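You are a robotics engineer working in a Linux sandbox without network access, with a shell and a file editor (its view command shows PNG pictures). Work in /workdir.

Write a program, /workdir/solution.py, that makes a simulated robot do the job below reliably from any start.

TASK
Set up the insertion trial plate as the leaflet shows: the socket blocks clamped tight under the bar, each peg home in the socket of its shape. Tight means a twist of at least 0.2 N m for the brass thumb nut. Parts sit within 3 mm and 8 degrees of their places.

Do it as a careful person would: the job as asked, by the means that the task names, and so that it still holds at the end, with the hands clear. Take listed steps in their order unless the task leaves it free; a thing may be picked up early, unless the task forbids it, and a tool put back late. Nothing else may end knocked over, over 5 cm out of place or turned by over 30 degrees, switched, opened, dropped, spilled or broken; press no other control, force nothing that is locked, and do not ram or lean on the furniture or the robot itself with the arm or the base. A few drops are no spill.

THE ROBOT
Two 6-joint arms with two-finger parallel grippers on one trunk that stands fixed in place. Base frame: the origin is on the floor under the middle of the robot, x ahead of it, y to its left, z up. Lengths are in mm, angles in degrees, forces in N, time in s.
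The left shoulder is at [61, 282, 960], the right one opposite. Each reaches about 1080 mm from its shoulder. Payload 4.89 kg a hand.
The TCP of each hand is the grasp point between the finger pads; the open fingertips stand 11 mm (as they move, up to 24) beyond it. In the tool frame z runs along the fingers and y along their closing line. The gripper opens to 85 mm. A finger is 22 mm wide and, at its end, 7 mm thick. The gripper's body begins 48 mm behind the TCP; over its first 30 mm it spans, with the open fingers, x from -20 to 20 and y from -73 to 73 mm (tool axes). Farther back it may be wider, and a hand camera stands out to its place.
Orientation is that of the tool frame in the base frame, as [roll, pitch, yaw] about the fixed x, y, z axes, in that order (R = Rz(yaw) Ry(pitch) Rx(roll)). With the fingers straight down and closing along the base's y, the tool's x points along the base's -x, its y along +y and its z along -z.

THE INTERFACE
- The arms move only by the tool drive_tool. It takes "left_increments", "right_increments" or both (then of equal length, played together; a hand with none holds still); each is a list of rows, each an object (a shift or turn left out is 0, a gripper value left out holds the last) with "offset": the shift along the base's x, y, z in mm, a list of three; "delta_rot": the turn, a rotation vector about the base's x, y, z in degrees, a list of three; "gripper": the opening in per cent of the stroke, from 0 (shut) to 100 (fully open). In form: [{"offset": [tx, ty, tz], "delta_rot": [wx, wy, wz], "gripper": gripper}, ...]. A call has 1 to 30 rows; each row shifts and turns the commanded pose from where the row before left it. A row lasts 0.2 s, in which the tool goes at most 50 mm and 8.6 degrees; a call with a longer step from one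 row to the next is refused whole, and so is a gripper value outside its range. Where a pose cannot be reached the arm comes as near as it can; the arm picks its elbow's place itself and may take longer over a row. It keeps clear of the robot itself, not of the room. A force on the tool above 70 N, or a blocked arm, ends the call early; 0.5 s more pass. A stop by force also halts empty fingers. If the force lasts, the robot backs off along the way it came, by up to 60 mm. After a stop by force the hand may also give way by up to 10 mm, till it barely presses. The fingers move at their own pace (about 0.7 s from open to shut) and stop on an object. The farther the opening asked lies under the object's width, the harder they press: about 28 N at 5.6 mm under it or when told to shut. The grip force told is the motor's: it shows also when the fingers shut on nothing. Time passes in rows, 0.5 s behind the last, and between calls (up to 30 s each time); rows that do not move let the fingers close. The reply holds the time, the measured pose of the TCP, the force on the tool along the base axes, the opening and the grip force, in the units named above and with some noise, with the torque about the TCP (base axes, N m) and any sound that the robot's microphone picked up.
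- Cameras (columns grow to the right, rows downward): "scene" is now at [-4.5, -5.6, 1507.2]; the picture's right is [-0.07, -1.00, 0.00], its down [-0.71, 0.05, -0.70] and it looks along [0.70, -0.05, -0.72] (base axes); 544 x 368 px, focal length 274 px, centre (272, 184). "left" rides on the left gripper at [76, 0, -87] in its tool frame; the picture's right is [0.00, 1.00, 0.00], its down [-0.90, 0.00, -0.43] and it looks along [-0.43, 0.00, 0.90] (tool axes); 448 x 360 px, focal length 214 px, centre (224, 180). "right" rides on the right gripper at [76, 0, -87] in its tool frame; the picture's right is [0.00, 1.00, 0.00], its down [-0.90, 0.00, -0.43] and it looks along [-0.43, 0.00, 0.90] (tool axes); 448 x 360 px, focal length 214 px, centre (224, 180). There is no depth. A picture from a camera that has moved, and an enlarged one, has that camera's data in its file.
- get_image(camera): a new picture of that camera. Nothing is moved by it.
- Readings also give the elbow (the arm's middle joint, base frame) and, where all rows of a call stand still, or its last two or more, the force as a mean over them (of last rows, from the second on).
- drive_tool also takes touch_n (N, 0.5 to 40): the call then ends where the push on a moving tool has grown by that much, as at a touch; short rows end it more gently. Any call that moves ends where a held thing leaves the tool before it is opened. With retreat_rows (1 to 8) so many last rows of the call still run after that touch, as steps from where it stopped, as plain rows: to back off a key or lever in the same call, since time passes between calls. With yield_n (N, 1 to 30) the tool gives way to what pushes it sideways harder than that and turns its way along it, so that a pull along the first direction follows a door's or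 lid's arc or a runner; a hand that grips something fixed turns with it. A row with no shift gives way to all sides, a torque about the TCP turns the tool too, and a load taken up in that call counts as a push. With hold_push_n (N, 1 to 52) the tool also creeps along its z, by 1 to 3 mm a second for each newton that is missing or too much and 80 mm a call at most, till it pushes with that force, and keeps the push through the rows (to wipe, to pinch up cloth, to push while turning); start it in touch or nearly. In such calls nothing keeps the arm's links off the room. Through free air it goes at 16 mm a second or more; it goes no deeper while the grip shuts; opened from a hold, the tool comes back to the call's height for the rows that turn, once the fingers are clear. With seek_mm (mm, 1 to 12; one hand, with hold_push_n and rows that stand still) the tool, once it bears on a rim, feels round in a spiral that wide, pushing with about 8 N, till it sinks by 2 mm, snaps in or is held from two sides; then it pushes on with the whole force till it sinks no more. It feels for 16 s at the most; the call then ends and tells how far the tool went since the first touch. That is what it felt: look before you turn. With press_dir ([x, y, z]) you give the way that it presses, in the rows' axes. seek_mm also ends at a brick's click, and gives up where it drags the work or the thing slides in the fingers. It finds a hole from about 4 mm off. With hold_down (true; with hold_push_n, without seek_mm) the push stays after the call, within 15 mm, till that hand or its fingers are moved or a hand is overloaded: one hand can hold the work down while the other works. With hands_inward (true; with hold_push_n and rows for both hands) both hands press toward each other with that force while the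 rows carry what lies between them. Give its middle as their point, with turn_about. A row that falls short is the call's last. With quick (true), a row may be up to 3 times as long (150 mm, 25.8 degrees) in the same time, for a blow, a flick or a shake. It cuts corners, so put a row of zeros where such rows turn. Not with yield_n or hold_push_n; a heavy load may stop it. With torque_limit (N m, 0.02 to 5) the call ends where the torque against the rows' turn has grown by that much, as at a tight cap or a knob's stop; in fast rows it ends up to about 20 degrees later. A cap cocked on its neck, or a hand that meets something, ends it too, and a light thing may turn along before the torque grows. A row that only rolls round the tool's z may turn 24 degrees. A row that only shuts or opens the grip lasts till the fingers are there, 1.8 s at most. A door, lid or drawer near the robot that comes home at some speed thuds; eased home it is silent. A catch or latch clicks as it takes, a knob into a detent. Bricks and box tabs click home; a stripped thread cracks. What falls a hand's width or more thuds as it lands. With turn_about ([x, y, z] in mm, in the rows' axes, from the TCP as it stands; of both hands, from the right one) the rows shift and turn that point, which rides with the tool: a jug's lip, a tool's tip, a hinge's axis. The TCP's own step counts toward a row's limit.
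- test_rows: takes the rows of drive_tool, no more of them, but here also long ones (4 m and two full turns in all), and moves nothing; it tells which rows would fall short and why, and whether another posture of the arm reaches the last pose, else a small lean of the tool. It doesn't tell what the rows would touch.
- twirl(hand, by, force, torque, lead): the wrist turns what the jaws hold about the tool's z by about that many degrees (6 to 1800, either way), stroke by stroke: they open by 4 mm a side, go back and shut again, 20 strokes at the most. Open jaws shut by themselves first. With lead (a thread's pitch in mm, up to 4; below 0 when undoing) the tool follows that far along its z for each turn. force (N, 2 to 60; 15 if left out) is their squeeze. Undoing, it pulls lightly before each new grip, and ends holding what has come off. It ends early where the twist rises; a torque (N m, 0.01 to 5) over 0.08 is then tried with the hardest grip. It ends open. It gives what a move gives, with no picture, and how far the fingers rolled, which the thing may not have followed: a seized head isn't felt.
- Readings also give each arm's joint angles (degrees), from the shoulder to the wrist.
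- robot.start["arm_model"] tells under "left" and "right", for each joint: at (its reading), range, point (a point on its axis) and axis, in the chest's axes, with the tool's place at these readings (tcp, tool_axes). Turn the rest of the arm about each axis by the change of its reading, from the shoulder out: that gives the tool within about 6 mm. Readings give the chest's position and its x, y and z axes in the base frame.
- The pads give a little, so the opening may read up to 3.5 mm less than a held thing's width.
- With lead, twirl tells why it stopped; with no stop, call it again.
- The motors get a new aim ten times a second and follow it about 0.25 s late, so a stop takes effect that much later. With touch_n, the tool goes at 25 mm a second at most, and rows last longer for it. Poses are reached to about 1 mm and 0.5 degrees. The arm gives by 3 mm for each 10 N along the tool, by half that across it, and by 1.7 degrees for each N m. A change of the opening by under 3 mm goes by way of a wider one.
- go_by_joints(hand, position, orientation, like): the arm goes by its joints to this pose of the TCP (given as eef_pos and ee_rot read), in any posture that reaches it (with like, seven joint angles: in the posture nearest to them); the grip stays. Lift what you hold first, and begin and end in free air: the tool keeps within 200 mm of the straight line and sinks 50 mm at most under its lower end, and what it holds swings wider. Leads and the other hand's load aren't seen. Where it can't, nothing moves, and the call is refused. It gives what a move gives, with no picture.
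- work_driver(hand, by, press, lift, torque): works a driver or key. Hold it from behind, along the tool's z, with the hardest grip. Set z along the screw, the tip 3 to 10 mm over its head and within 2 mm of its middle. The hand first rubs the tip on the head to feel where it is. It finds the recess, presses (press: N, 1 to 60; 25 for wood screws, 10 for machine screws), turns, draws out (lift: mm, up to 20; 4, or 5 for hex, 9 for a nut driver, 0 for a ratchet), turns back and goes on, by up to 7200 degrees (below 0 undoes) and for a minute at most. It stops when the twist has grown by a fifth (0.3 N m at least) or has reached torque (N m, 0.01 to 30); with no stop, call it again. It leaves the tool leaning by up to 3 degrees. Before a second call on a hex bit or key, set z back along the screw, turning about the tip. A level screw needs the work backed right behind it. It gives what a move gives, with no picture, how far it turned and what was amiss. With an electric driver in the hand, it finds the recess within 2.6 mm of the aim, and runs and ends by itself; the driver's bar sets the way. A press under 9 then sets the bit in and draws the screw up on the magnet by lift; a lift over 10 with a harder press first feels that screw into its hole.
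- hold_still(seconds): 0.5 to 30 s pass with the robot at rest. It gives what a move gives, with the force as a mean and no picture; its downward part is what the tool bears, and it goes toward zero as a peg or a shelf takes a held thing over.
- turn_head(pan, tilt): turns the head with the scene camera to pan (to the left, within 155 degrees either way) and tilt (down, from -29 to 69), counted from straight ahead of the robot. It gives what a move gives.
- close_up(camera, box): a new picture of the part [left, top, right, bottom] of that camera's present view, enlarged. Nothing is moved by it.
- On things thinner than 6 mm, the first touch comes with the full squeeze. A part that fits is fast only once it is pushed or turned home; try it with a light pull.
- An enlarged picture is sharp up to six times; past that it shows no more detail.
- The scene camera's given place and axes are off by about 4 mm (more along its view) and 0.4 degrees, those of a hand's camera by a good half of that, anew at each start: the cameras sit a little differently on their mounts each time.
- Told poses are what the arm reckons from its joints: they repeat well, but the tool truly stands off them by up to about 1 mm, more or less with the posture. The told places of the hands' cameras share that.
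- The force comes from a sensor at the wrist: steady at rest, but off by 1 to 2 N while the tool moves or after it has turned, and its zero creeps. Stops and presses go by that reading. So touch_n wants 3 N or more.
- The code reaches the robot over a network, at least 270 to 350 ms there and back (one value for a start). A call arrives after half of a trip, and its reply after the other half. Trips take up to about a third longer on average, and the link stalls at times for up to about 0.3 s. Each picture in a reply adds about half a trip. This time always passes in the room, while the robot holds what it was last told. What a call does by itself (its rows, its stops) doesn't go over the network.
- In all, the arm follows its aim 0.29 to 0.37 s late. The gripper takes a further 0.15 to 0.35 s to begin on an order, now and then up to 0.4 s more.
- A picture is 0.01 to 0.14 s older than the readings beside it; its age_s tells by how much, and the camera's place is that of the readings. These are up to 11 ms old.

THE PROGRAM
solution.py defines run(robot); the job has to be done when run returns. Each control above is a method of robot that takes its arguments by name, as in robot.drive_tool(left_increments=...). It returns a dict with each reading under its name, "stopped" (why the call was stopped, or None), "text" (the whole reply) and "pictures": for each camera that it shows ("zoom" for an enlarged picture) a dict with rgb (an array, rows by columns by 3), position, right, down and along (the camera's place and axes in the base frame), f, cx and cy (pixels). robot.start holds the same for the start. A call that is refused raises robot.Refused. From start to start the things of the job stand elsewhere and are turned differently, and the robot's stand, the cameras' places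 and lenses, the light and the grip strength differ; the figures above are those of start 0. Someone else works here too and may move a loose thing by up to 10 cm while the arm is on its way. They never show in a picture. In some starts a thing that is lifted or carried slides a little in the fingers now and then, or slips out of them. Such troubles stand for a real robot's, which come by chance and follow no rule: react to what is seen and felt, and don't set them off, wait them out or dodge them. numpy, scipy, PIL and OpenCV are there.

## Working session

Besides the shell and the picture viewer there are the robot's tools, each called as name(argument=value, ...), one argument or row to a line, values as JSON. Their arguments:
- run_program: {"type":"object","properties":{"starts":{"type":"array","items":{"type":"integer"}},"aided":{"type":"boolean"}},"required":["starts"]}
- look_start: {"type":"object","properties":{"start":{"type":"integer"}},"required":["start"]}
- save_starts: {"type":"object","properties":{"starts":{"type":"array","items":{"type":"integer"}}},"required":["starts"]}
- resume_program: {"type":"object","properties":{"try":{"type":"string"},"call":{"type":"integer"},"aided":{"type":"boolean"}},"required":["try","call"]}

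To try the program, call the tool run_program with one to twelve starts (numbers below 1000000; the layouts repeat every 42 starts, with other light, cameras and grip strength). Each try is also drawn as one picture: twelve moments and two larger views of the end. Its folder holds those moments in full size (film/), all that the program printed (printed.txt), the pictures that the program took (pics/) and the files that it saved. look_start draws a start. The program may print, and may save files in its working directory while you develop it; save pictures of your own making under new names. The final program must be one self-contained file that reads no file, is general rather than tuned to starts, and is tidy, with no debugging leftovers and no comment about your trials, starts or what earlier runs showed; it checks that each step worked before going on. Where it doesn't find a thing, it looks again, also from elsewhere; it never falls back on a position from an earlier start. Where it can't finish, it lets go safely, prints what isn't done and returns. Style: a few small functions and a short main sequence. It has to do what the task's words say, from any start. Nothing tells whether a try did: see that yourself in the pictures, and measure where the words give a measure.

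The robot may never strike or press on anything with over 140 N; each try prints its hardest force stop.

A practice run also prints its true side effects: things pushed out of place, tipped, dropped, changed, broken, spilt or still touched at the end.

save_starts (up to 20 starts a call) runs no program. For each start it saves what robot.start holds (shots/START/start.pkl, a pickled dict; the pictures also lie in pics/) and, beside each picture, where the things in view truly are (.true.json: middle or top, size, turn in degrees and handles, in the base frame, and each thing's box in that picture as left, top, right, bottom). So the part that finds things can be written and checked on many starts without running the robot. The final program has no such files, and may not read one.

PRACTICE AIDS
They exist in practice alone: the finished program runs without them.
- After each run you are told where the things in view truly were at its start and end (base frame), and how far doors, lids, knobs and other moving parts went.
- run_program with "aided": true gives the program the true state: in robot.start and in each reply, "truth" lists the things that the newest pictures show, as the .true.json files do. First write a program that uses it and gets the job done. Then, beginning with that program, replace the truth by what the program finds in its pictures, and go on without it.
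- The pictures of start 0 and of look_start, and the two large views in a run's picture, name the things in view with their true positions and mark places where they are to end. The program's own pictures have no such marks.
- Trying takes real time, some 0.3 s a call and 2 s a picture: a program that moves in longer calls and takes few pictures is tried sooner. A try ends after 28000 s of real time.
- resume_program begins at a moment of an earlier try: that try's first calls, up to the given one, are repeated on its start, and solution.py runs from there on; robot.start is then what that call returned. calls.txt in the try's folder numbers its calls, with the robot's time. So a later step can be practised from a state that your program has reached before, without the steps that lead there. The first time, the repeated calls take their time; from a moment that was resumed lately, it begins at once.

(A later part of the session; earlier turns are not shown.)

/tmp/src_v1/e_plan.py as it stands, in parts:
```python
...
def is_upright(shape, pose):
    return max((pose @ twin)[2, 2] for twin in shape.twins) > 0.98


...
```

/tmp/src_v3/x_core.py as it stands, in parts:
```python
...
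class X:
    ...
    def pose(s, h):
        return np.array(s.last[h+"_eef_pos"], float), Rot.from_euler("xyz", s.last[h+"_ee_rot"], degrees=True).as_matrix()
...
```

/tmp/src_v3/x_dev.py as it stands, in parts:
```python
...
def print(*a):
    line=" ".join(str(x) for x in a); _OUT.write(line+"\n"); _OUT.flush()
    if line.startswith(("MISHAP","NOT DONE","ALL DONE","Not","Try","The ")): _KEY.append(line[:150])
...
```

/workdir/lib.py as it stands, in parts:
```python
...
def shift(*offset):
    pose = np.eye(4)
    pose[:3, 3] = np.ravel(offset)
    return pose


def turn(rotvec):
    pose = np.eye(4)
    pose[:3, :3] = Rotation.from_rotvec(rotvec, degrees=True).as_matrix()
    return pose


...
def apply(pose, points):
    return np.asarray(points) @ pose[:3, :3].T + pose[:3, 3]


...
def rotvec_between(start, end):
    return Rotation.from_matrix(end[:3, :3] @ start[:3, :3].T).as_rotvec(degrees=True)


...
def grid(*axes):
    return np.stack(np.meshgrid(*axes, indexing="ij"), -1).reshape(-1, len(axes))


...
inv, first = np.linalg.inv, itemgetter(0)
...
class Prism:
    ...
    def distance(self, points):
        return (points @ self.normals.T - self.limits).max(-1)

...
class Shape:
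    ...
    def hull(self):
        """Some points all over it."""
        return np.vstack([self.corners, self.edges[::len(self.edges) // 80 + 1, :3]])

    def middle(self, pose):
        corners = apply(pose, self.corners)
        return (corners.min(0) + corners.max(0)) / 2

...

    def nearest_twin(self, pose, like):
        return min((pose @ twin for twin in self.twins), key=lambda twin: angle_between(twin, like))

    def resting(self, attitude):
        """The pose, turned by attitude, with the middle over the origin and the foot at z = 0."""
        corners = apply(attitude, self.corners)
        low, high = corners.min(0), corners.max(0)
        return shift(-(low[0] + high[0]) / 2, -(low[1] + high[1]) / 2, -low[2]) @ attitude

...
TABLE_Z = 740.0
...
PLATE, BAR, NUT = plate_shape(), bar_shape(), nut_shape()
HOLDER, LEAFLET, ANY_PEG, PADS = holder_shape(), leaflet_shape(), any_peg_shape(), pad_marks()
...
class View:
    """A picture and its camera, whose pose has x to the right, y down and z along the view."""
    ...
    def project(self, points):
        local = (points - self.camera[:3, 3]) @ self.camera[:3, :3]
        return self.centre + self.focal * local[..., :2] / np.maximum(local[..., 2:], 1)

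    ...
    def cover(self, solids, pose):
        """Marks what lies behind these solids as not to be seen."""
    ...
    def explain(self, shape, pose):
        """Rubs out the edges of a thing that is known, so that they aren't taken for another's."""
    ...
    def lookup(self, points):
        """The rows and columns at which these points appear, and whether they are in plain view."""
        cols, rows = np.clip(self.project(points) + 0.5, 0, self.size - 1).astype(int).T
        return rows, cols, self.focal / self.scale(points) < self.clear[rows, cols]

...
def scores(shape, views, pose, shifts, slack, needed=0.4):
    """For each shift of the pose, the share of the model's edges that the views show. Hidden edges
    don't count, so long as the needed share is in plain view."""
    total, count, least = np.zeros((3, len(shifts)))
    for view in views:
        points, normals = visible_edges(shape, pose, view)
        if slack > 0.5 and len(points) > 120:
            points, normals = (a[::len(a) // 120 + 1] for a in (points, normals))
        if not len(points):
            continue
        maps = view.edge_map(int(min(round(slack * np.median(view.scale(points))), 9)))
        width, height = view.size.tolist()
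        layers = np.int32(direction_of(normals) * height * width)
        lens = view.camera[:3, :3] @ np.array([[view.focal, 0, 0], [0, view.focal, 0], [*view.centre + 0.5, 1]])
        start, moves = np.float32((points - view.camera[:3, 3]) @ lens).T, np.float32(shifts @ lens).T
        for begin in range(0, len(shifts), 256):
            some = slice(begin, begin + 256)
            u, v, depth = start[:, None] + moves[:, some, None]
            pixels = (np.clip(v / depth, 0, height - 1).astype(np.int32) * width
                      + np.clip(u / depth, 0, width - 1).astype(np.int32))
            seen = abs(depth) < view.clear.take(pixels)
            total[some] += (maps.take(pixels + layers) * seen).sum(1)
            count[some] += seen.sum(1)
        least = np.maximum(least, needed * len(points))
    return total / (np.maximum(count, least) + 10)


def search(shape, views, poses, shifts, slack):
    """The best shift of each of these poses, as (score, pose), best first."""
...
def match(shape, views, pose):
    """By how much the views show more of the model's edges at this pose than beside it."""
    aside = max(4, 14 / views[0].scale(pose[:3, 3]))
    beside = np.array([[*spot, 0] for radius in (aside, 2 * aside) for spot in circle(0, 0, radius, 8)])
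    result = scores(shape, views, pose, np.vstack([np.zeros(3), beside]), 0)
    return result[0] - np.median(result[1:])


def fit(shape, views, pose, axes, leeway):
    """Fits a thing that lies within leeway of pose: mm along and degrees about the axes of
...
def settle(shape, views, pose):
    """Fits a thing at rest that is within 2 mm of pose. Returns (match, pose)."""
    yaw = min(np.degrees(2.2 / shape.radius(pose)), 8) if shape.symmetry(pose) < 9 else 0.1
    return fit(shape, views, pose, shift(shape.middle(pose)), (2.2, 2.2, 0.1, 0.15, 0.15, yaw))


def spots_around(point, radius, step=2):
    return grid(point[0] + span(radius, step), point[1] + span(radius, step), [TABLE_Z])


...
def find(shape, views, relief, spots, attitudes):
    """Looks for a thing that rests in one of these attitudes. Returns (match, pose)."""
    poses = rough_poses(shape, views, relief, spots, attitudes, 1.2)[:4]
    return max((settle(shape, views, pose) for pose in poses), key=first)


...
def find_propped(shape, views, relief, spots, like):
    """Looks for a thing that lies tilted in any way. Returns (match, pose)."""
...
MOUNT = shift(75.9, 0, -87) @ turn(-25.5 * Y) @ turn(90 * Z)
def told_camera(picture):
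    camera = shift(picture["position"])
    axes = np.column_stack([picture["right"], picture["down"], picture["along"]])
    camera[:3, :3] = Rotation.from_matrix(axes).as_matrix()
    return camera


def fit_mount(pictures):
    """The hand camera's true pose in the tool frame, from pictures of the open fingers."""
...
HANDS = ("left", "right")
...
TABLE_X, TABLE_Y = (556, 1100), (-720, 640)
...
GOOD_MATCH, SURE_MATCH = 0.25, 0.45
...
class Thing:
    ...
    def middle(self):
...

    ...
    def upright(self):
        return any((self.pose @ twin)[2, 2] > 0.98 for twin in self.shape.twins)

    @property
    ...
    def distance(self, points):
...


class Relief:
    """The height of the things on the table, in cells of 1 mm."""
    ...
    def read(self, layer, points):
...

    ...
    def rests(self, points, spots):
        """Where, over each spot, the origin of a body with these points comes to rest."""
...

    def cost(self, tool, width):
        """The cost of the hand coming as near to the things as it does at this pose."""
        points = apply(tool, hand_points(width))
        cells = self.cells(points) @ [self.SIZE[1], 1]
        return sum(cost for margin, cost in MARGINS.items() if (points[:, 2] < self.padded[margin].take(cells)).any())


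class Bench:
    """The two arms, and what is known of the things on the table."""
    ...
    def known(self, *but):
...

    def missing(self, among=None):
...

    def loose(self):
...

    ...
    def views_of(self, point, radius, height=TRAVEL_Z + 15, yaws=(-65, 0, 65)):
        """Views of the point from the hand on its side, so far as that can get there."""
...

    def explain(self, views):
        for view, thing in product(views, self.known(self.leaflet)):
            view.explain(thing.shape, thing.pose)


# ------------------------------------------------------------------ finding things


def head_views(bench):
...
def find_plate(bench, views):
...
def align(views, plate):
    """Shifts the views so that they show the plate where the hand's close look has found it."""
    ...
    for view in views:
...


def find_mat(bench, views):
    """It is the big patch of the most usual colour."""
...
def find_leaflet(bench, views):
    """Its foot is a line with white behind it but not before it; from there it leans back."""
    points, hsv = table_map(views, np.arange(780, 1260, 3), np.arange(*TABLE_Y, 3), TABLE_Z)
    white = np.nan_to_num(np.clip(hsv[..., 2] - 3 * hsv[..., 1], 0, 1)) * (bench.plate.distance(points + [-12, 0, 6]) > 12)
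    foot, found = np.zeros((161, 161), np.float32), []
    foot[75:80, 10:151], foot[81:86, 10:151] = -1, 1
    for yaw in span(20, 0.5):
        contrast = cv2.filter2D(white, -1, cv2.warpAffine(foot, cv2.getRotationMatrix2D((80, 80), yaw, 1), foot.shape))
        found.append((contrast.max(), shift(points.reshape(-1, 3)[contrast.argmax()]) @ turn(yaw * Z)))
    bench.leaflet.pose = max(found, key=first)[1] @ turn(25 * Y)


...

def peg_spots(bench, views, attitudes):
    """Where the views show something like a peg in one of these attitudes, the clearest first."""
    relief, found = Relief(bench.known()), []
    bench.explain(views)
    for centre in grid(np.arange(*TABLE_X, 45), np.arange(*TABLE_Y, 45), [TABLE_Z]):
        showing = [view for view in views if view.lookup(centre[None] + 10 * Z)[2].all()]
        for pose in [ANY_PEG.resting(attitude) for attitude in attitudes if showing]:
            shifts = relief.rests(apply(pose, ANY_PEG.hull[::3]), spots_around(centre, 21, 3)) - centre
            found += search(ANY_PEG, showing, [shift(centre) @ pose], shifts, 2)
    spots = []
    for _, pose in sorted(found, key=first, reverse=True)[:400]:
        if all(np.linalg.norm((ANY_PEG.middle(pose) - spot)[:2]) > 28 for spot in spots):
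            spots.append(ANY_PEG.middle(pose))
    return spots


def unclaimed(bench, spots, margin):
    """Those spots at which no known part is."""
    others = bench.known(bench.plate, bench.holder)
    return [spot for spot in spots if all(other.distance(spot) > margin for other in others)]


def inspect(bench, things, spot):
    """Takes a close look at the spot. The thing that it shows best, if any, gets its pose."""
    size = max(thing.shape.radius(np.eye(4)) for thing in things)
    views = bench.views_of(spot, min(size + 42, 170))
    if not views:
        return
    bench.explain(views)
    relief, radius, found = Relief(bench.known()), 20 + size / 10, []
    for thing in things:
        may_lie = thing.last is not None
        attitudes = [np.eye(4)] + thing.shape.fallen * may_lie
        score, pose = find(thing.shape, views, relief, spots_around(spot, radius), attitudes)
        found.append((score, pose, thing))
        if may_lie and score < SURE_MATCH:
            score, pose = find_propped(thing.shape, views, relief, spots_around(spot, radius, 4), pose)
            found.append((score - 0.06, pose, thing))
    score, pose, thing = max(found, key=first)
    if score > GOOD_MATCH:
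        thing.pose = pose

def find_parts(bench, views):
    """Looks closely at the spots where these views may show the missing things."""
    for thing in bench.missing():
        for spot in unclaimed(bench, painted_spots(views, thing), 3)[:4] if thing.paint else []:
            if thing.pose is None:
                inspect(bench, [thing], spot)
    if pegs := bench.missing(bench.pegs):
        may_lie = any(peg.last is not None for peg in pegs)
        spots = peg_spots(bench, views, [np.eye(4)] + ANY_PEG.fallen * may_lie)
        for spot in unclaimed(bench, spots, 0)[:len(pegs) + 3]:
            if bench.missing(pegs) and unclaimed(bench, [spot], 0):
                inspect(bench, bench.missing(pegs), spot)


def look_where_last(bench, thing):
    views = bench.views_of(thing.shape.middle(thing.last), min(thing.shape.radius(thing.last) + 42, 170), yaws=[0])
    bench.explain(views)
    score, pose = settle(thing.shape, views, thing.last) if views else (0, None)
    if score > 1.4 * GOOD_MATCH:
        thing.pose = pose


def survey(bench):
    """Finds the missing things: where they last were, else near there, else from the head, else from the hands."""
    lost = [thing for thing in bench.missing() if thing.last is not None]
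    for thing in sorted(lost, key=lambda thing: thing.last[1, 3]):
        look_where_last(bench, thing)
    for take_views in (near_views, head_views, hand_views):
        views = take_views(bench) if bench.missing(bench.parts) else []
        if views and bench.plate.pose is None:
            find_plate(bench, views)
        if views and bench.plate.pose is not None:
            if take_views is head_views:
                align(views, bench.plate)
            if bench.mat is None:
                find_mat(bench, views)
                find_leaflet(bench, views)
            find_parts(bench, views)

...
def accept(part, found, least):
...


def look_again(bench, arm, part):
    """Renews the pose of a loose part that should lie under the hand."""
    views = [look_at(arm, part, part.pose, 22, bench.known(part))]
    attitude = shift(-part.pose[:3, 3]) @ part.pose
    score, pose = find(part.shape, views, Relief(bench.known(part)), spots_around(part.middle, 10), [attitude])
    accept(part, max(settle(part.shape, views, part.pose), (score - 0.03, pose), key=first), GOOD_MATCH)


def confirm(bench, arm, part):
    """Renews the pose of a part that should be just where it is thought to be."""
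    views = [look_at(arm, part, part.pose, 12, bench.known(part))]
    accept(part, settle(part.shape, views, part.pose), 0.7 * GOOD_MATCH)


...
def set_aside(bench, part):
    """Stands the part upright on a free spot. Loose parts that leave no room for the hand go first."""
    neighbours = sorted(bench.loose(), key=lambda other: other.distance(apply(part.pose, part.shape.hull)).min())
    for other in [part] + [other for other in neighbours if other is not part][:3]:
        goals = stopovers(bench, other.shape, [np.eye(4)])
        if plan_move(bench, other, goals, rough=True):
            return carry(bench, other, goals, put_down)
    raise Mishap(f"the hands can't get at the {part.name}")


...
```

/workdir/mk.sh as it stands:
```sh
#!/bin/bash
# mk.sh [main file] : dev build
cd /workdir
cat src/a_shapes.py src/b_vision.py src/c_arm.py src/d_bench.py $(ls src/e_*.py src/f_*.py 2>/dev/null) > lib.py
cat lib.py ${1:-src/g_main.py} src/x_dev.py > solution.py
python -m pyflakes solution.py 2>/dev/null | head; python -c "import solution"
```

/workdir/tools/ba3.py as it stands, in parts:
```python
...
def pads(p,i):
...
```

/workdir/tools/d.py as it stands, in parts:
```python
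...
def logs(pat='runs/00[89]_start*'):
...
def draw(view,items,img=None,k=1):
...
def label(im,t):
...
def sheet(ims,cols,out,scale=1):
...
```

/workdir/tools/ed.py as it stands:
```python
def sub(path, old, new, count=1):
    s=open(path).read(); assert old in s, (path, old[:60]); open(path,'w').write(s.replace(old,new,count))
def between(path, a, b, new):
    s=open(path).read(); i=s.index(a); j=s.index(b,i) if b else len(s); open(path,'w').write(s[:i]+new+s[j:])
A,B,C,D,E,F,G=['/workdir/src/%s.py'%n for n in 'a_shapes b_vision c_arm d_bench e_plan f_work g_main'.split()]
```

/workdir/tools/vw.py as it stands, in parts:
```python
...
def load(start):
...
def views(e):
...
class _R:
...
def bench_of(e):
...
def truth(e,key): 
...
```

View /workdir/pics/a.png

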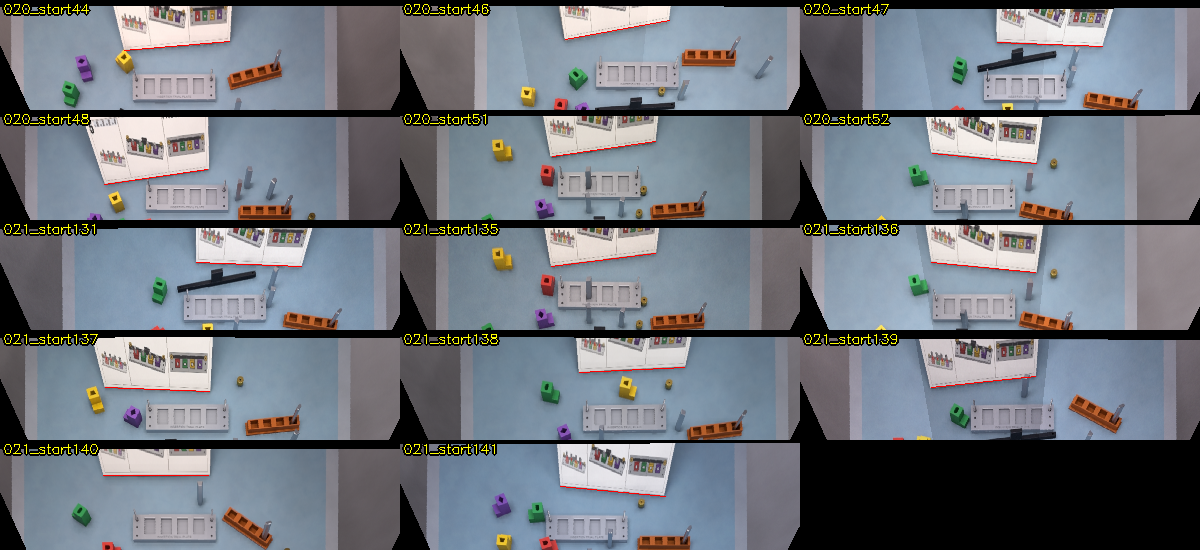

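```bash
cd /workdir; cat > /tmp/a.py <<'E'
import sys; sys.path.insert(0,'/workdir/tools')
from vw import *
import vw, json, lib
lib.GOOD_MATCH=-1
for d in sorted(glob.glob('/workdir/shots/*'),key=lambda d:int(d.split('/')[-1])):
    st=pickle.load(open(d+'/start.pkl','rb')); p=st['pictures']['scene']; T=json.load(open(glob.glob(d+'/pics/*scene*.true.json')[0]))
    T=T if isinstance(T,list) else T.get('things')
    lf=[t for t in T if 'leaf' in t['name']]
    b=Bench(vw._R()); V=[View(p,told_camera(p))]; b.views_of=lambda *a,**k:V; find_plate(b,V); find_leaflet(b,V)
    if lf: print(d.split('/')[-1],apply(inv(shift(lf[0]['centre'])@turn((lf[0]['yaw']+90)*Z)),b.leaflet.pose[:3,3])[:2].round(),round(np.degrees(np.arctan2(-b.leaflet.pose[0,1],b.leaflet.pose[1,1]))-lf[0]['yaw']-90,1),end=' | ')
E
OMP_NUM_THREADS=1 timeout 500 python /tmp/a.py
```

```text
(no output)
```

```bash
cd /workdir; ls shots | tr '\n' ' '; ls shots/0/pics; python - <<'E'
import json,glob
for f in glob.glob('/workdir/shots/0/pics/*scene*.true.json'): T=json.load(open(f)); print(type(T), str(T)[:600])
E
```

```text
0 1 10 11 12 13 14 15 16 17 18 19 2 3 4 5 6 7 8 9 000_left.json
000_left.png
000_left.true.json
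000_right.json
000_right.png
000_right.true.json
000_scene.json
000_scene.png
000_scene.true.json
<class 'dict'> {'time_s': 0.0, 'things': [{'name': 'red socket block', 'centre': [674.0, 239.0, 757.0], 'size': [40.0, 62.0, 34.0], 'yaw': -26.0, 'tilt': 0, 'foot_top_z': [740.0, 774.0], 'box': [184, 191, 205, 208]}, {'name': 'arch peg', 'centre': [662.0, -461.0, 770.0], 'size': [17.0, 18.0, 60.0], 'yaw': 11.0, 'tilt': 0, 'foot_top_z': [740.0, 800.0], 'box': [381, 182, 391, 197]}, {'name': 'green socket block', 'centre': [878.0, 154.0, 757.0], 'size': [40.0, 62.0, 34.0], 'yaw': 123.0, 'tilt': 0, 'foot_top_z': [740.0, 774.0], 'box': [213, 152, 230, 170]}, {'name': 'yellow socket block', 'centre': [927.0, -23.
```

```bash
cd /workdir; cat > /tmp/a.py <<'E'
import sys; sys.path.insert(0,'/workdir/tools')
from vw import *
import vw, json, lib
lib.GOOD_MATCH=-1; ims=[]
for d in sorted(glob.glob('/workdir/shots/*'),key=lambda d:int(d.split('/')[-1])):
    st=pickle.load(open(d+'/start.pkl','rb')); p=st['pictures']['scene']
    b=Bench(vw._R()); V=[View(p,told_camera(p))]; b.views_of=lambda *a,**k:V; find_plate(b,V); find_leaflet(b,V)
    im=V[0].rgb.astype(np.uint8).copy(); cv2.polylines(im,[V[0].project(apply(b.leaflet.pose,[[0,-210,0],[0,210,0]])).round().astype(np.int32)],False,(255,0,0),1)
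    ims.append(label(im[40:230,130:430],d.split('/')[-1]))
sheet(ims,5,'a.png')
E
OMP_NUM_THREADS=1 timeout 500 python /tmp/a.py
```

```text
(no output)
```

View /workdir/pics/a.png

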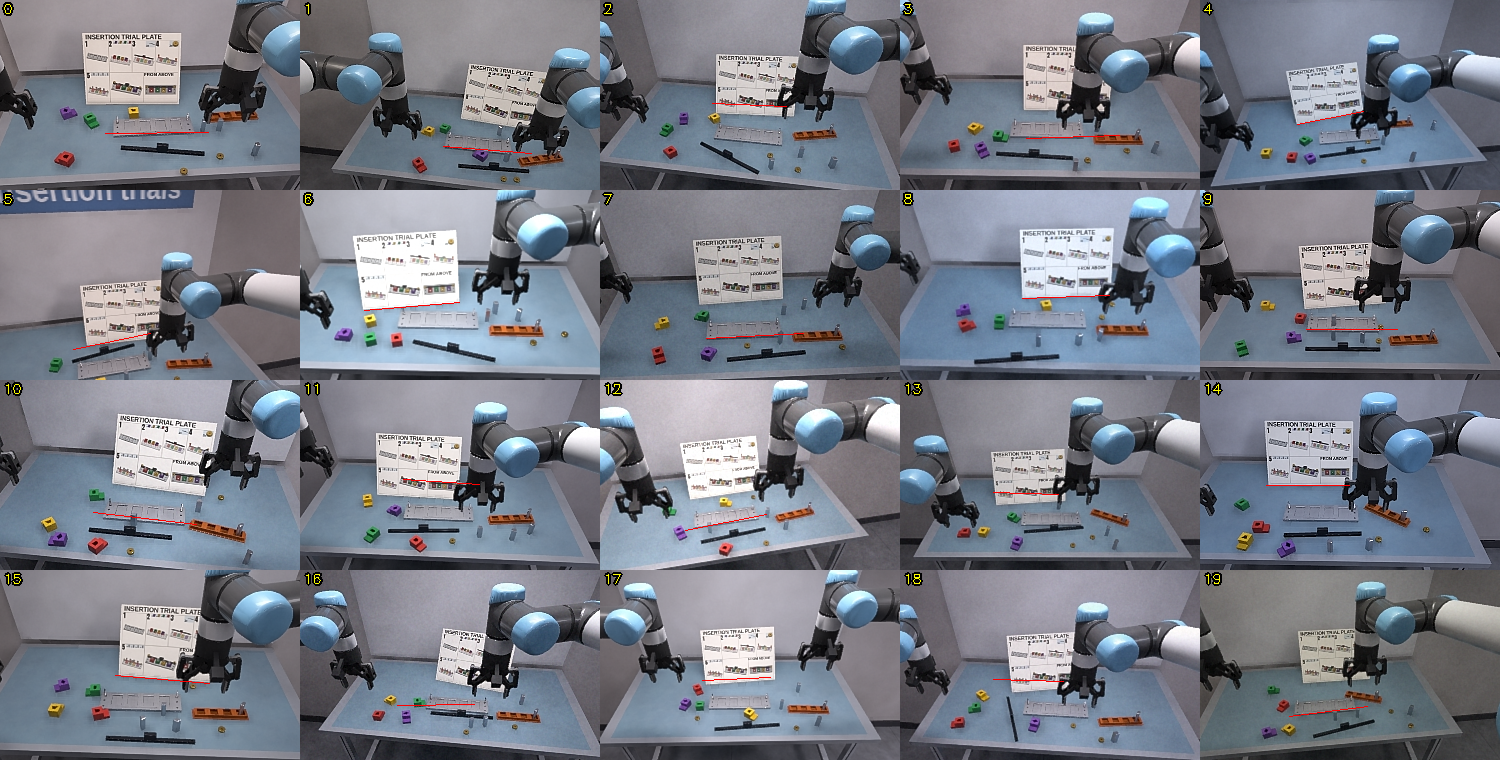

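```bash
cd /workdir; cat > /tmp/a.py <<'E'
import sys; sys.path.insert(0,'/workdir/tools')
from vw import *
import vw, json, lib
lib.GOOD_MATCH=-1; ims=[]
def head(L):
    if isinstance(L[0],dict): return [e['pic'] for e in L if e['tag']=='survey']
    P=[e for e in L if e[2]['camera']=='scene'][1:4]
    return [p for e in P for p in e[3].values()]
H=pickle.load(open('/tmp/heads.pkl','rb'))
for s,L in [*logs('runs/019_*'),*logs('runs/00[89]_*')]:
    P=head(L); V=[View(p,told_camera(p)) for p in P]; b=Bench(vw._R()); b.views_of=lambda *a,**k:[V[1]]; find_plate(b,V); H[s]=(P,b.plate.pose)
pickle.dump(H,open('/tmp/heads.pkl','wb'))
for k,(P,pose) in list(H.items())[14:]:
    V=[View(p,told_camera(p)) for p in P]; b=Bench(vw._R()); b.plate.pose=pose; find_leaflet(b,V)
    xs,ys=np.arange(480,1400,4),np.arange(-800,800,4); pts=grid(xs,ys,[740]); rgb=np.zeros((len(pts),3),np.uint8)
    for v in V:
        r,c,seen=v.lookup(pts); rgb[seen]=v.smooth[r[seen],c[seen]]
    im=np.ascontiguousarray(rgb.reshape(len(xs),len(ys),3))
    px=lambda p:np.round((p[:,:2]-[480,-800])/4)[:,::-1].astype(np.int32)
    cv2.polylines(im,[px(apply(b.leaflet.pose,[[0,-210,0],[0,210,0]]))],False,(255,0,0),1)
    ims.append(label(im[::-1,::-1][50:160],k))
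sheet(ims,3,'a.png')
E
OMP_NUM_THREADS=1 timeout 500 python /tmp/a.py
```

```text
(no output)
```

View /workdir/pics/a.png

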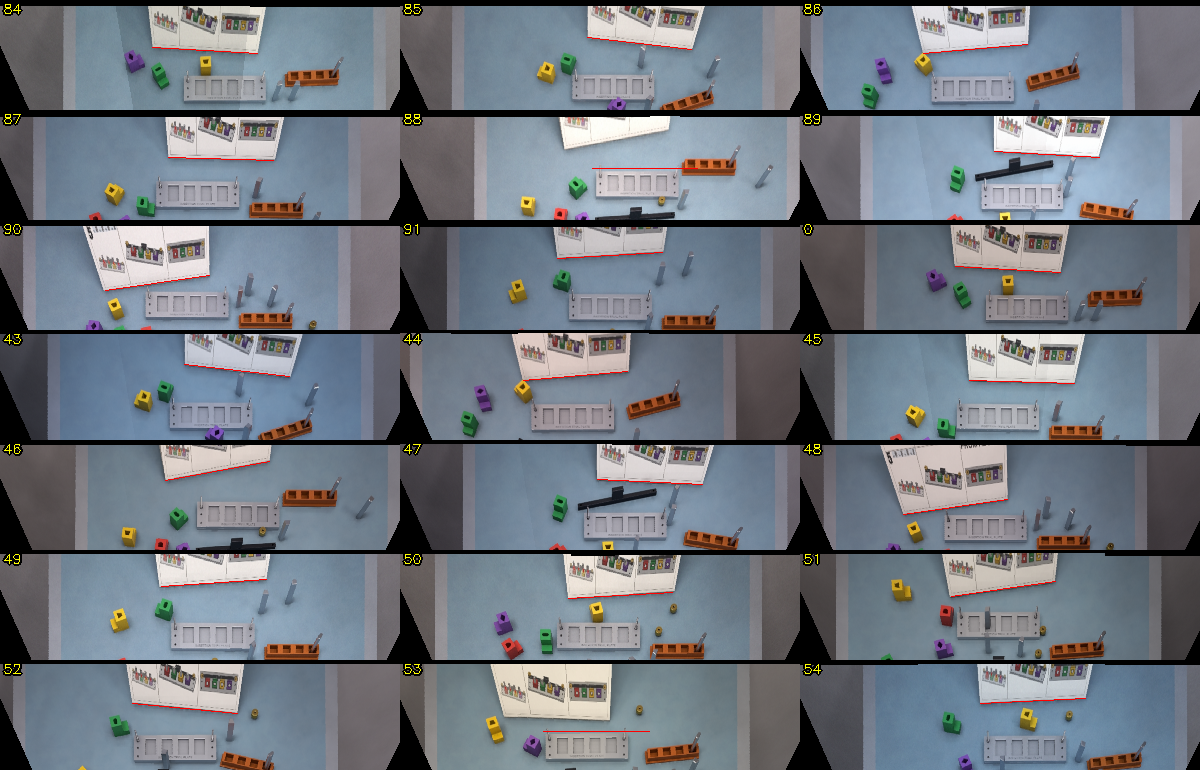

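```bash
cd /workdir; cat > /tmp/e.py <<'E'
import sys; sys.path.insert(0,'/workdir/tools')
from ed import *
sub(D,'''    white = np.nan_to_num(np.clip(hsv[..., 2] - 3 * hsv[..., 1], 0, 1)) * (bench.plate.distance(points + [-12, 0, 6]) > 12)
''','''    pale = hsv[..., 2] * (1 - hsv[..., 1])
    white = np.nan_to_num(np.clip(pale / np.nanmedian(pale) - 1.1, 0, 0.4))
    white[bench.plate.distance(points + [-12, 0, 6]) < 12] = 0
''')
E
python /tmp/e.py; ./mk.sh; cat > tools/t_leaf.py <<'E'
from vw import *
import vw
H=pickle.load(open('/tmp/heads.pkl','rb')); ims=[]
for k,(P,pose) in list(H.items()):
    V=[View(p,told_camera(p)) for p in P]; b=Bench(vw._R()); b.plate.pose=pose; find_leaflet(b,V)
    xs,ys=np.arange(480,1400,5),np.arange(-600,600,5); pts=grid(xs,ys,[740]); rgb=np.zeros((len(pts),3),np.uint8)
    for v in V:
        r,c,seen=v.lookup(pts); rgb[seen]=v.smooth[r[seen],c[seen]]
    im=np.ascontiguousarray(rgb.reshape(len(xs),len(ys),3))
    px=lambda p:np.round((p[:,:2]-[480,-600])/5)[:,::-1].astype(np.int32)
    cv2.polylines(im,[px(apply(b.leaflet.pose,[[0,-210,0],[0,210,0]]))],False,(255,0,0),1)
    ims.append(label(im[::-1,::-1][35:125],k[-3:]))
sheet(ims,6,'a.png')
E
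cd tools; OMP_NUM_THREADS=1 timeout 500 python t_leaf.py
```

```text
(no output)
```

View /workdir/pics/a.png

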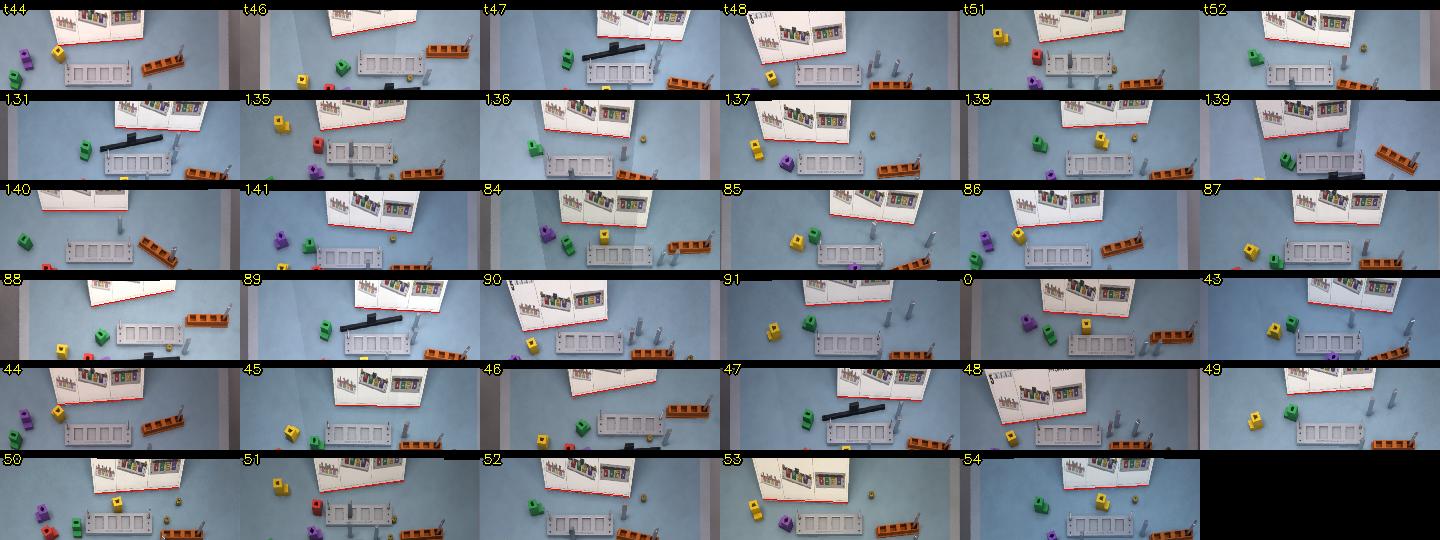

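```bash
cd /workdir; cat > /tmp/e.py <<'E'
import sys; sys.path.insert(0,'/workdir/tools')
from ed import *
sub(B,'''            u, v, depth = start[:, None] + moves[:, some, None]
            pixels = (np.clip(v / depth, 0, height - 1).astype(np.int32) * width
                      + np.clip(u / depth, 0, width - 1).astype(np.int32))
            seen = abs(depth) < view.clear.take(pixels)
''','''            u, v, depth = start[:, None] + moves[:, some, None]
            depth = np.maximum(depth, 1)
            pixels = (np.clip(v / depth, 0, height - 1).astype(np.int32) * width
                      + np.clip(u / depth, 0, width - 1).astype(np.int32))
            seen = depth < view.clear.take(pixels)
''')
sub(D,'''    relief, found = Relief(bench.known()), []
    bench.explain(views)
''','''    relief, found = Relief(bench.known(bench.leaflet)), []
    bench.explain(views)
''')
sub(D,'''    def explain(self, views):
        for view, thing in product(views, self.known(self.leaflet)):
            view.explain(thing.shape, thing.pose)
''','''    def explain(self, views):
        """Takes what is known out of the views."""
        for view, thing in product(views, self.known()):
            if thing is self.leaflet:
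                view.cover(thing.shape.solids, thing.pose)
            else:
                view.explain(thing.shape, thing.pose)
''')
E
python /tmp/e.py; ./mk.sh; cat > tools/t_spots.py <<'E'
from vw import *
import vw, json, lib, re
H=pickle.load(open('/tmp/heads.pkl','rb'))
def layout(k):
    n=int(k.split('start')[-1])%42
    return json.load(open('/workdir/shots/%d/pics/000_scene.true.json'%n))['things']
for k,(P,pose) in list(H.items())[int(sys.argv[1]):int(sys.argv[2])]:
    if not k.startswith('021'): continue
    L=load(k); T={t['name']:t for e in L[:12] for t in e['truth']}
    T={}
    for e in L[:14]:
        for t in e['truth']: T.setdefault(t['name'],t)
    V=[View(p,told_camera(p)) for p in P]; b=Bench(vw._R()); b.plate.pose=pose; align(V,b.plate); find_mat(b,V); find_leaflet(b,V)
    e=[e for e in L if all(e['things'][t.name][0] is not None for t in b.parts[:7])][0]
    for t in [b.holder]+b.parts[:7]: t.pose=e['things'][t.name][0]
    t0=time.time(); S=unclaimed(b,peg_spots(b,V,[np.eye(4)]),0)
    pegs=[t for n,t in T.items() if n.endswith('peg')]
    print(k,'%.0fs'%(time.time()-t0),' '.join(next((t['name'][:4].upper() for t in pegs if np.linalg.norm((s-t['centre'])[:2])<22),'(%d,%d)'%tuple(s[:2])) for s in S[:10]))
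E
cd tools; OMP_NUM_THREADS=1 timeout 500 python t_spots.py 0 14
```

```text
021_start131 3s KEYS ARCH DIAM (1021,-255) OVAL (1015,-381) (1027,-84) (1027,9) (1027,-204) (874,-246)
021_start135 4s ARCH KEYS (1027,99) (1069,-216) OVAL (544,-453) (1018,174) DIAM (535,465) (916,147)
021_start136 3s ARCH OVAL KEYS (1024,174) DIAM (730,132) (1027,264) (1006,27) (982,-144) (784,111)
021_start137 3s ARCH DIAM (967,282) KEYS OVAL (970,372) (865,192) (799,180) (784,81) (784,15)
021_start138 3s DIAM ARCH KEYS (1027,78) (1051,-339) (784,-27) OVAL (799,-228) (793,42) (1027,-15)
021_start139 2s ARCH KEYS DIAM (982,180) OVAL (973,252) (796,-432) (1015,-138) (793,87) (616,114)
021_start140 4s KEYS ARCH OVAL DIAM (1057,282) OVAL (1057,105) (1057,-18) (1060,357) (970,-24)
021_start141 3s DIAM ARCH KEYS OVAL (1018,132) (979,-234) (982,-114) (802,-9) (982,-186) (646,30)
```

```bash
cd /workdir; cat > /tmp/e.py <<'E'
import sys; sys.path.insert(0,'/workdir/tools')
from ed import *
between(D,'def peg_spots','def find_parts','''def peg_spots(bench, views, attitudes):
    """Where the views show something like a peg in one of these attitudes, the clearest first."""
    relief, found = Relief(bench.known(bench.leaflet)), []
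    bench.explain(views)
    for centre in grid(np.arange(*TABLE_X, 45), np.arange(*TABLE_Y, 45), [TABLE_Z]):
        showing = [view for view in views if view.lookup(centre[None] + 10 * Z)[2].all()]
        spots = spots_around(centre, 21, 3)
        spots = spots[bench.leaflet.distance(spots) > 10]
        off_mat = cv2.pointPolygonTest(bench.mat, centre[:2], True) < -5
        for pose in [ANY_PEG.resting(attitude) for attitude in attitudes if showing and len(spots)]:
            shifts = relief.rests(apply(pose, ANY_PEG.hull[::3]), spots) - centre
            score, pose = search(ANY_PEG, showing, [shift(centre) @ pose], shifts, 2)[0]
            found.append((score - 0.1 * off_mat, ANY_PEG.middle(pose)))
    spots = []
    for _, spot in sorted(found, key=first, reverse=True)[:400]:
        if all(np.linalg.norm((spot - other)[:2]) > 28 for other in spots):
            spots.append(spot)
    return spots


def unclaimed(bench, spots, margin):
    """Those spots at which no known part is."""
    others = bench.known(bench.plate, bench.holder)
    return [spot for spot in spots if all(other.distance(spot) > margin for other in others)]


def identify(bench, things, views, spot):
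    """Which of the things the views show best near the spot, as (match, pose, thing)."""
    bench.explain(views)
    relief, found = Relief(bench.known(bench.leaflet)), []
    for thing in things:
        may_lie, radius = thing.last is not None, 17 + thing.shape.radius(np.eye(4)) / 3
        attitudes = [np.eye(4)] + thing.shape.fallen * may_lie
        score, pose = find(thing.shape, views, relief, spots_around(spot, radius), attitudes)
        found.append((score, pose, thing))
        if may_lie and score < SURE_MATCH:
            score, pose = find_propped(thing.shape, views, relief, spots_around(spot, radius, 4), pose)
            found.append((score - 0.06 - 0.02 * max(relief.misfit(apply(pose, thing.shape.hull)) - 2, 0), pose, thing))
    return max(found, key=first)


def inspect(bench, things, spot):
    """Takes a close look at the spot. The thing that it shows best, if any, gets its pose."""
    size = max(thing.shape.radius(np.eye(4)) for thing in things)
    views = bench.views_of(spot, min(size + 42, 170))
    if views:
        score, pose, thing = identify(bench, things, views, spot)
        if score > GOOD_MATCH:
            thing.pose = pose


''')
sub(D,'''    def cost(self, tool, width):''','''    def misfit(self, points):
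        """How far a body with these points is sunk in the things or floats above them."""
        return abs((self.read(self.ground, points) - points[:, 2]).max())

    def cost(self, tool, width):''')
sub(D,'[:len(pegs) + 3]','[:len(pegs) + 6]')
E
python /tmp/e.py; ./mk.sh; cd tools; OMP_NUM_THREADS=1 timeout 500 python t_spots.py 0 14
```

```text
021_start131 2s KEYS ARCH DIAM OVAL (874,-246) (796,-228) (802,-39) (793,42) (961,-78) (784,-129)
021_start135 2s ARCH KEYS OVAL DIAM (916,147) (544,-453) (844,135) (841,-135) (832,21) (751,39)
021_start136 1s ARCH OVAL KEYS DIAM (730,132) (784,111) (802,228) (799,-42) (1003,171) (1012,261)
021_start137 1s ARCH DIAM KEYS OVAL (865,192) (949,276) (799,180) (784,81) (784,15) (781,-105)
021_start138 2s DIAM ARCH KEYS (784,-27) OVAL (799,-228) (793,42) (703,-9) (721,135) (868,-249)
021_start139 2s ARCH KEYS DIAM OVAL (796,-432) (793,87) (616,114) (892,-93) (961,177) (760,-354)
021_start140 2s KEYS ARCH OVAL DIAM OVAL (970,-24) (799,228) (784,60) (781,-57) (1036,279)
021_start141 2s DIAM ARCH KEYS OVAL (802,-9) (646,30) (742,363) (862,195) (784,81) (793,-87)
```

```bash
cd /workdir; cat > /tmp/e.py <<'E'
import sys; sys.path.insert(0,'/workdir/tools')
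from ed import *
between(D,'def look_where_last','def survey','''def find_again(bench, thing, views, pose):
    """Looks for a thing at this pose, or pushed a little from there. Returns (match, pose)."""
    spots, attitude = spots_around(thing.shape.middle(pose), 14), shift(-pose[:3, 3]) @ pose
    score, pushed = find(thing.shape, views, Relief(bench.known(thing, bench.leaflet)), spots, [attitude])
    return max(settle(thing.shape, views, pose), (score - 0.03, pushed), key=first)


def look_where_last(bench, thing):
    views = bench.views_of(thing.shape.middle(thing.last), min(thing.shape.radius(thing.last) + 42, 170), yaws=[0])
    bench.explain(views)
    score, pose = find_again(bench, thing, views, thing.last) if views else (0, None)
    if score > 1.4 * GOOD_MATCH:
        thing.pose = pose


''')
sub(D,'''    lost = [thing for thing in bench.missing() if thing.last is not None]
    for thing in sorted(lost, key=lambda thing: thing.last[1, 3]):
''','''    lost = [thing for thing in bench.missing() if thing.last is not None and thing.shape.is_upright(thing.last)]
    for thing in sorted(lost, key=lambda thing: thing.last[1, 3]):
''')
sub(D,'''        return any((self.pose @ twin)[2, 2] > 0.98 for twin in self.shape.twins)
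''','''        return self.shape.is_upright(self.pose)
''')
sub(A,'''    def nearest_twin(self''','''    def is_upright(self, pose):
        return any((pose @ twin)[2, 2] > 0.98 for twin in self.twins)

    def nearest_twin(self''')
between(F,'''    attitude = shift(-part.pose[:3, 3]) @ part.pose
''','def confirm','''    accept(part, find_again(bench, part, views, part.pose), GOOD_MATCH)


''')
between(F,'''    neighbours = sorted(bench.loose()''','''        goals = stopovers''','''    gaps = [(other.distance(apply(part.pose, part.shape.hull)).min(), other) for other in bench.loose()]
    for other in [part] + [other for gap, other in sorted(gaps, key=first) if gap < 70 and other is not part]:
''')
E
python /tmp/e.py; ./mk.sh; cat > tools/t_ident.py <<'E'
from vw import *
for s in map(int,sys.argv[1:]):
    L=load(s)
    for k,e in enumerate(L):
        if e['radius']==190: continue
        b=bench_of(e); lost=[t for t in b.missing(b.parts) if t.last is not None]
        if not lost: continue
        for t in lost:
            key='nut' if t.shape is NUT else t.name.split()[0]
            T=[x for x in truth(e,key) if np.linalg.norm((x[0]-e['point'])[:2])<(70 if key=='bar' else 35)]
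            if not T: continue
            H=truth(e,'holder')
            if H and b.holder.pose is not None and np.linalg.norm((H[0][0]-b.holder.middle)[:2])>4: b.holder.pose=shift(*H[0][0][:2],740)@turn(H[0][1]*Z)
            t0=time.time(); sc,p,th=identify(b,b.missing(b.pegs) if t in b.pegs else [t],views(e),e['point'])
            err=th.shape.middle(p)-T[0][0]
            print(s,k,t.name,'' if th is t else 'AS '+th.name,'%.2f'%sc,err.round(),'tilt',T[0][2],'%.0fs'%(time.time()-t0),'BAD' if abs(err).max()>3.5 else '',flush=True)
E
cd tools; (OMP_NUM_THREADS=1 timeout 560 python t_ident.py 131 135 136 137 > /tmp/i1.txt 2>&1 &  OMP_NUM_THREADS=1 timeout 560 python t_ident.py 138 139 140 141 > /tmp/i2.txt 2>&1; wait); cat /tmp/i1.txt /tmp/i2.txt
```

```text
131 17 green block  0.52 [-1. -0.  0.] tilt 180 17s 
131 19 green block  0.63 [-1. -0. -0.] tilt 0 16s 
131 21 purple block  0.63 [-0.  0. -0.] tilt 0 15s 
131 23 oval peg  0.39 [ 0.  0. -0.] tilt 90 19s 
135 16 keystone peg  0.68 [ 0. -1. -0.] tilt 90 4s 
135 18 green block  0.67 [ 0. -1. -0.] tilt 0 12s 
135 20 green block  0.66 [-0. -0. -0.] tilt 0 11s 
135 22 left nut  0.43 [-0.  1.  0.] tilt 171 13s 
135 24 diamond peg  0.57 [ 0. -1.  0.] tilt 90 3s 
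135 26 oval peg  0.48 [ 1.  1. -1.] tilt 90 2s 
135 28 bar  0.44 [-1. -1. -1.] tilt 90 156s 
136 29 left nut  0.59 [-1. -0. -1.] tilt 0 2s 
136 31 yellow block  0.57 [-0. -0. -0.] tilt 0 16s 
136 34 bar  0.30 [ 0.  0. -0.] tilt 0 208s 
136 37 purple block  0.63 [-0.  0. -0.] tilt 0 16s 
138 17 red block  0.47 [-2.  0. -0.] tilt 0 17s 
138 18 keystone peg  0.52 [-2. -0. -0.] tilt 0 5s 
138 21 diamond peg  0.47 [-1.  2. -0.] tilt 0 3s 
138 23 bar  0.57 [-2. -0. -0.] tilt 0 86s 
138 25 green block  0.52 [-0.  0. -0.] tilt 0 12s 
138 27 oval peg  0.26 [-1.  0. -4.] tilt 90 16s BAD
138 29 keystone peg  0.56 [-1.  1.  2.] tilt 90 5s 
138 31 left nut  0.35 [-1.  1. -5.] tilt 90 12s BAD
138 33 arch peg  0.44 [-0.  0. -2.] tilt 0 23s 
139 25 green block  0.50 [-1. -0. -0.] tilt 90 9s 
140 15 bar  0.51 [-1.  0. -0.] tilt 0 86s 
140 17 yellow block  0.57 [-0. -1. -0.] tilt 0 14s 
140 19 arch peg  0.43 [ 1.  2. -0.] tilt 0 35s 
141 15 diamond peg  0.65 [-0.  1. -0.] tilt 0 3s 
141 17 green block  0.58 [-1. -3. -0.] tilt 90 18s 
141 21 left nut  0.53 [-1.  1.  1.] tilt 0 3s 
141 23 oval peg  0.33 [ 0.  0. -0.] tilt 113 23s 
141 25 oval peg  0.33 [ 0. -0. -0.] tilt 113 23s 
141 27 green block  0.59 [-1.  0. -0.] tilt 0 16s 
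141 28 purple block  0.58 [-1.  0. -0.] tilt 0 17s 
141 30 keystone peg  0.50 [-1.  0. -0.] tilt 90 6s 
141 32 bar  0.57 [-1.  0. -0.] tilt 0 117s 
```

```bash
cd /workdir; cat > tools/t_z.py <<'E'
from vw import *
for s in map(int,sys.argv[1:]):
    L=load(s); out={'left':[],'right':[]}
    for k,e in enumerate(L[:12]):
        b0,b1=bench_of(e),bench_of(L[k+1])
        for t0,t in zip([b0.holder]+b0.parts,[b1.holder]+b1.parts):
            if t0.pose is None and t.pose is not None and np.linalg.norm((t.middle-e['point'])[:2])<40:
                V=views(e); b0.explain(V)
                sc,p=fit(t.shape,V,t.pose,shift(t.middle),(1.5,1.5,7,.1,.1,.1))
                out[HANDS[int(e['point'][1]<0)]].append('%s %.1f(%.2f/%.2f)'%(t.name[:3],(p-t.pose)[2,3],match(t.shape,V,t.pose),sc))
    for h in out: print(s,h[0],' '.join(out[h]))
E
cd tools; OMP_NUM_THREADS=1 timeout 560 python t_z.py 131 135 136 137 138 139 140 141
```

```text
131 l red -1.2(0.68/0.70) gre -1.4(0.63/0.67) pur -2.1(0.64/0.71)
131 r peg -1.4(0.61/0.61) yel -0.2(0.62/0.63) bar -0.4(0.56/0.56) lef 0.1(0.61/0.61) rig -0.2(0.56/0.56) key -0.1(0.67/0.67)
135 l red -1.1(0.64/0.67) gre -1.2(0.67/0.69) yel -0.5(0.62/0.62) pur -0.9(0.64/0.65) bar -1.3(0.59/0.60)
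135 r peg -0.8(0.61/0.62) lef -0.0(0.47/0.47) rig 0.1(0.57/0.56) arc 0.0(0.69/0.69)
136 l red -1.2(0.62/0.65) gre -0.7(0.60/0.61) yel -1.0(0.60/0.62) pur -1.5(0.61/0.64) bar -1.2(0.58/0.58) rig -1.8(0.43/0.46)
136 r peg -0.9(0.66/0.65) lef -0.2(0.56/0.58) arc -0.2(0.66/0.65) ova -0.2(0.68/0.68)
137 l red -0.6(0.66/0.67) gre -0.7(0.65/0.66) yel -0.6(0.70/0.72) pur -0.8(0.66/0.68) bar -1.2(0.58/0.57)
137 r peg -1.4(0.61/0.61) lef -0.4(0.56/0.55) rig -0.2(0.56/0.55) arc -0.1(0.69/0.69) dia -0.3(0.64/0.64)
138 l gre -1.7(0.51/0.56) pur -2.3(0.54/0.61)
138 r peg -3.9(0.58/0.60) red -3.1(0.51/0.66) yel -5.4(0.51/0.58) bar -2.2(0.58/0.58) lef -4.6(0.39/0.49) rig -3.5(0.35/0.51) dia -4.1(0.45/0.64) arc -3.5(0.49/0.61)
139 l red -1.6(0.58/0.63) gre -1.4(0.59/0.62) yel -1.6(0.63/0.67) pur -1.7(0.61/0.65)
139 r peg -1.3(0.63/0.62) bar -0.3(0.51/0.51) lef -0.4(0.62/0.63) rig -0.5(0.60/0.60) arc -0.5(0.64/0.64) key -0.5(0.66/0.67)
140 l red -1.9(0.53/0.56) gre -1.7(0.44/0.51) yel -1.4(0.60/0.63) pur -1.7(0.53/0.58) bar -1.9(0.52/0.52) arc -2.5(0.38/0.45)
140 r peg -1.1(0.62/0.62) lef -0.1(0.62/0.63) rig 0.1(0.63/0.62) key 0.0(0.62/0.62) ova 0.2(0.54/0.53)
141 l red -1.2(0.62/0.65) gre -0.8(0.54/0.56) pur -1.5(0.55/0.60) bar -0.9(0.50/0.51) key -1.6(0.48/0.53)
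141 r peg -1.0(0.61/0.61) lef -0.3(0.47/0.49) rig 0.0(0.59/0.59) dia -0.4(0.64/0.64) arc -0.2(0.59/0.58)
```

```bash
cd /workdir; cat > tools/t_pads.py <<'E'
from vw import *
ims=[]; PP={}
for d in sorted(glob.glob('/workdir/runs/02[01]_start*')):
    L=pickle.load(open(d+'/log.pkl','rb'))
    pre=[e for e in L if e[1]==0 and e[2].get('camera') in HANDS and 'box' in e[2]]
    for h in HANDS:
        P=[e[3]['zoom'] for e in pre if e[2]['camera']==h and e[2]['box'][2]-e[2]['box'][0]<130]
        for i in range(0,len(P)-1,2):
            sc,m=fit_mount(P[i:i+2]); print(d[-3:],h[0],'%.2f'%sc,(m-MOUNT)[:3,3],rotvec_between(MOUNT,m),end=' | ')
            PP[d[-3:],h,i]=P[i:i+2]
            if d[-3:] in('138','135'): ims+=[label(draw(View(p,m),[(PADS,np.eye(4))]),d[-3:]+h) for p in P[i:i+2]]
    print()
pickle.dump(PP,open('/tmp/pads.pkl','wb'))
sheet(ims,4,'a.png')
E
cd tools; OMP_NUM_THREADS=1 timeout 560 python t_pads.py
```

```text
t44 l 0.79 [-3.16 -0.06  7.21] [0.08 0.04 0.14] | t44 r 0.79 [-1.54  1.    2.92] [-0.03 -0.04  0.25] | 
t46 l 0.76 [-1.33  1.61 -0.67] [0.04 0.05 0.01] | t46 r 0.79 [-0.6  -0.83  0.01] [ 0.2  -0.02  0.  ] | 
t47 l 0.73 [-2.24 -0.13  0.89] [ 0.08 -0.21 -0.08] | t47 r 0.79 [ 2.94 -1.52 -3.68] [-0.11 -0.14 -0.09] | 
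t48 l 0.67 [1.3  1.5  2.75] [ 0.15 -0.01 -0.07] | t48 r 0.76 [-0.69  1.73  4.57] [-0.13  0.02 -0.28] | 
t51 l 0.79 [ 1.28 -1.05 -1.26] [-0.16  0.06  0.12] | t51 r 0.77 [ 0.24  0.71 -2.22] [-0.04  0.1  -0.1 ] | 
t52 l 0.76 [-1.35  0.58  3.57] [-0.19  0.07  0.17] | t52 r 0.76 [-0.1   1.22  6.44] [-0.12 -0.17  0.01] | 
131 l 0.80 [-3.06  2.49  2.82] [-0.02  0.03  0.01] | 131 r 0.77 [ 3.63 -3.18  1.06] [ 0.07 -0.09  0.11] | 
135 l 0.80 [-0.52 -1.3   4.08] [-0.05 -0.18  0.05] | 135 r 0.80 [-0.51  1.17  0.27] [-0.18  0.15  0.12] | 
136 l 0.75 [-1.68  0.02 -0.65] [-0.15  0.02  0.14] | 136 r 0.79 [-1.94 -1.54  0.11] [-0.07 -0.07  0.17] | 
137 l 0.78 [-0.55 -1.57  2.91] [-0.04  0.01 -0.17] | 137 r 0.76 [-3.96  1.54  2.46] [-0.07  0.1   0.16] | 
138 l 0.76 [0.2  1.4  4.44] [ 0.05 -0.06 -0.16] | 138 r 0.75 [-2.79 -0.28 -0.64] [0.24 0.17 0.18] | 
139 l 0.77 [ 1.29 -2.83  1.91] [ 0.04 -0.06  0.12] | 139 r 0.77 [ 1.27  2.52 -1.03] [ 0.16 -0.16  0.04] | 
140 l 0.72 [-0.39  0.52  0.34] [-0.01  0.22 -0.14] | 140 r 0.77 [-2.64  1.03  0.92] [0.08 0.03 0.07] | 
141 l 0.74 [ 1.95 -2.01  1.51] [-0.07 -0.1  -0.35] | 141 r 0.78 [-0.51 -2.03  1.37] [-0.03  0.08 -0.13] | 
```

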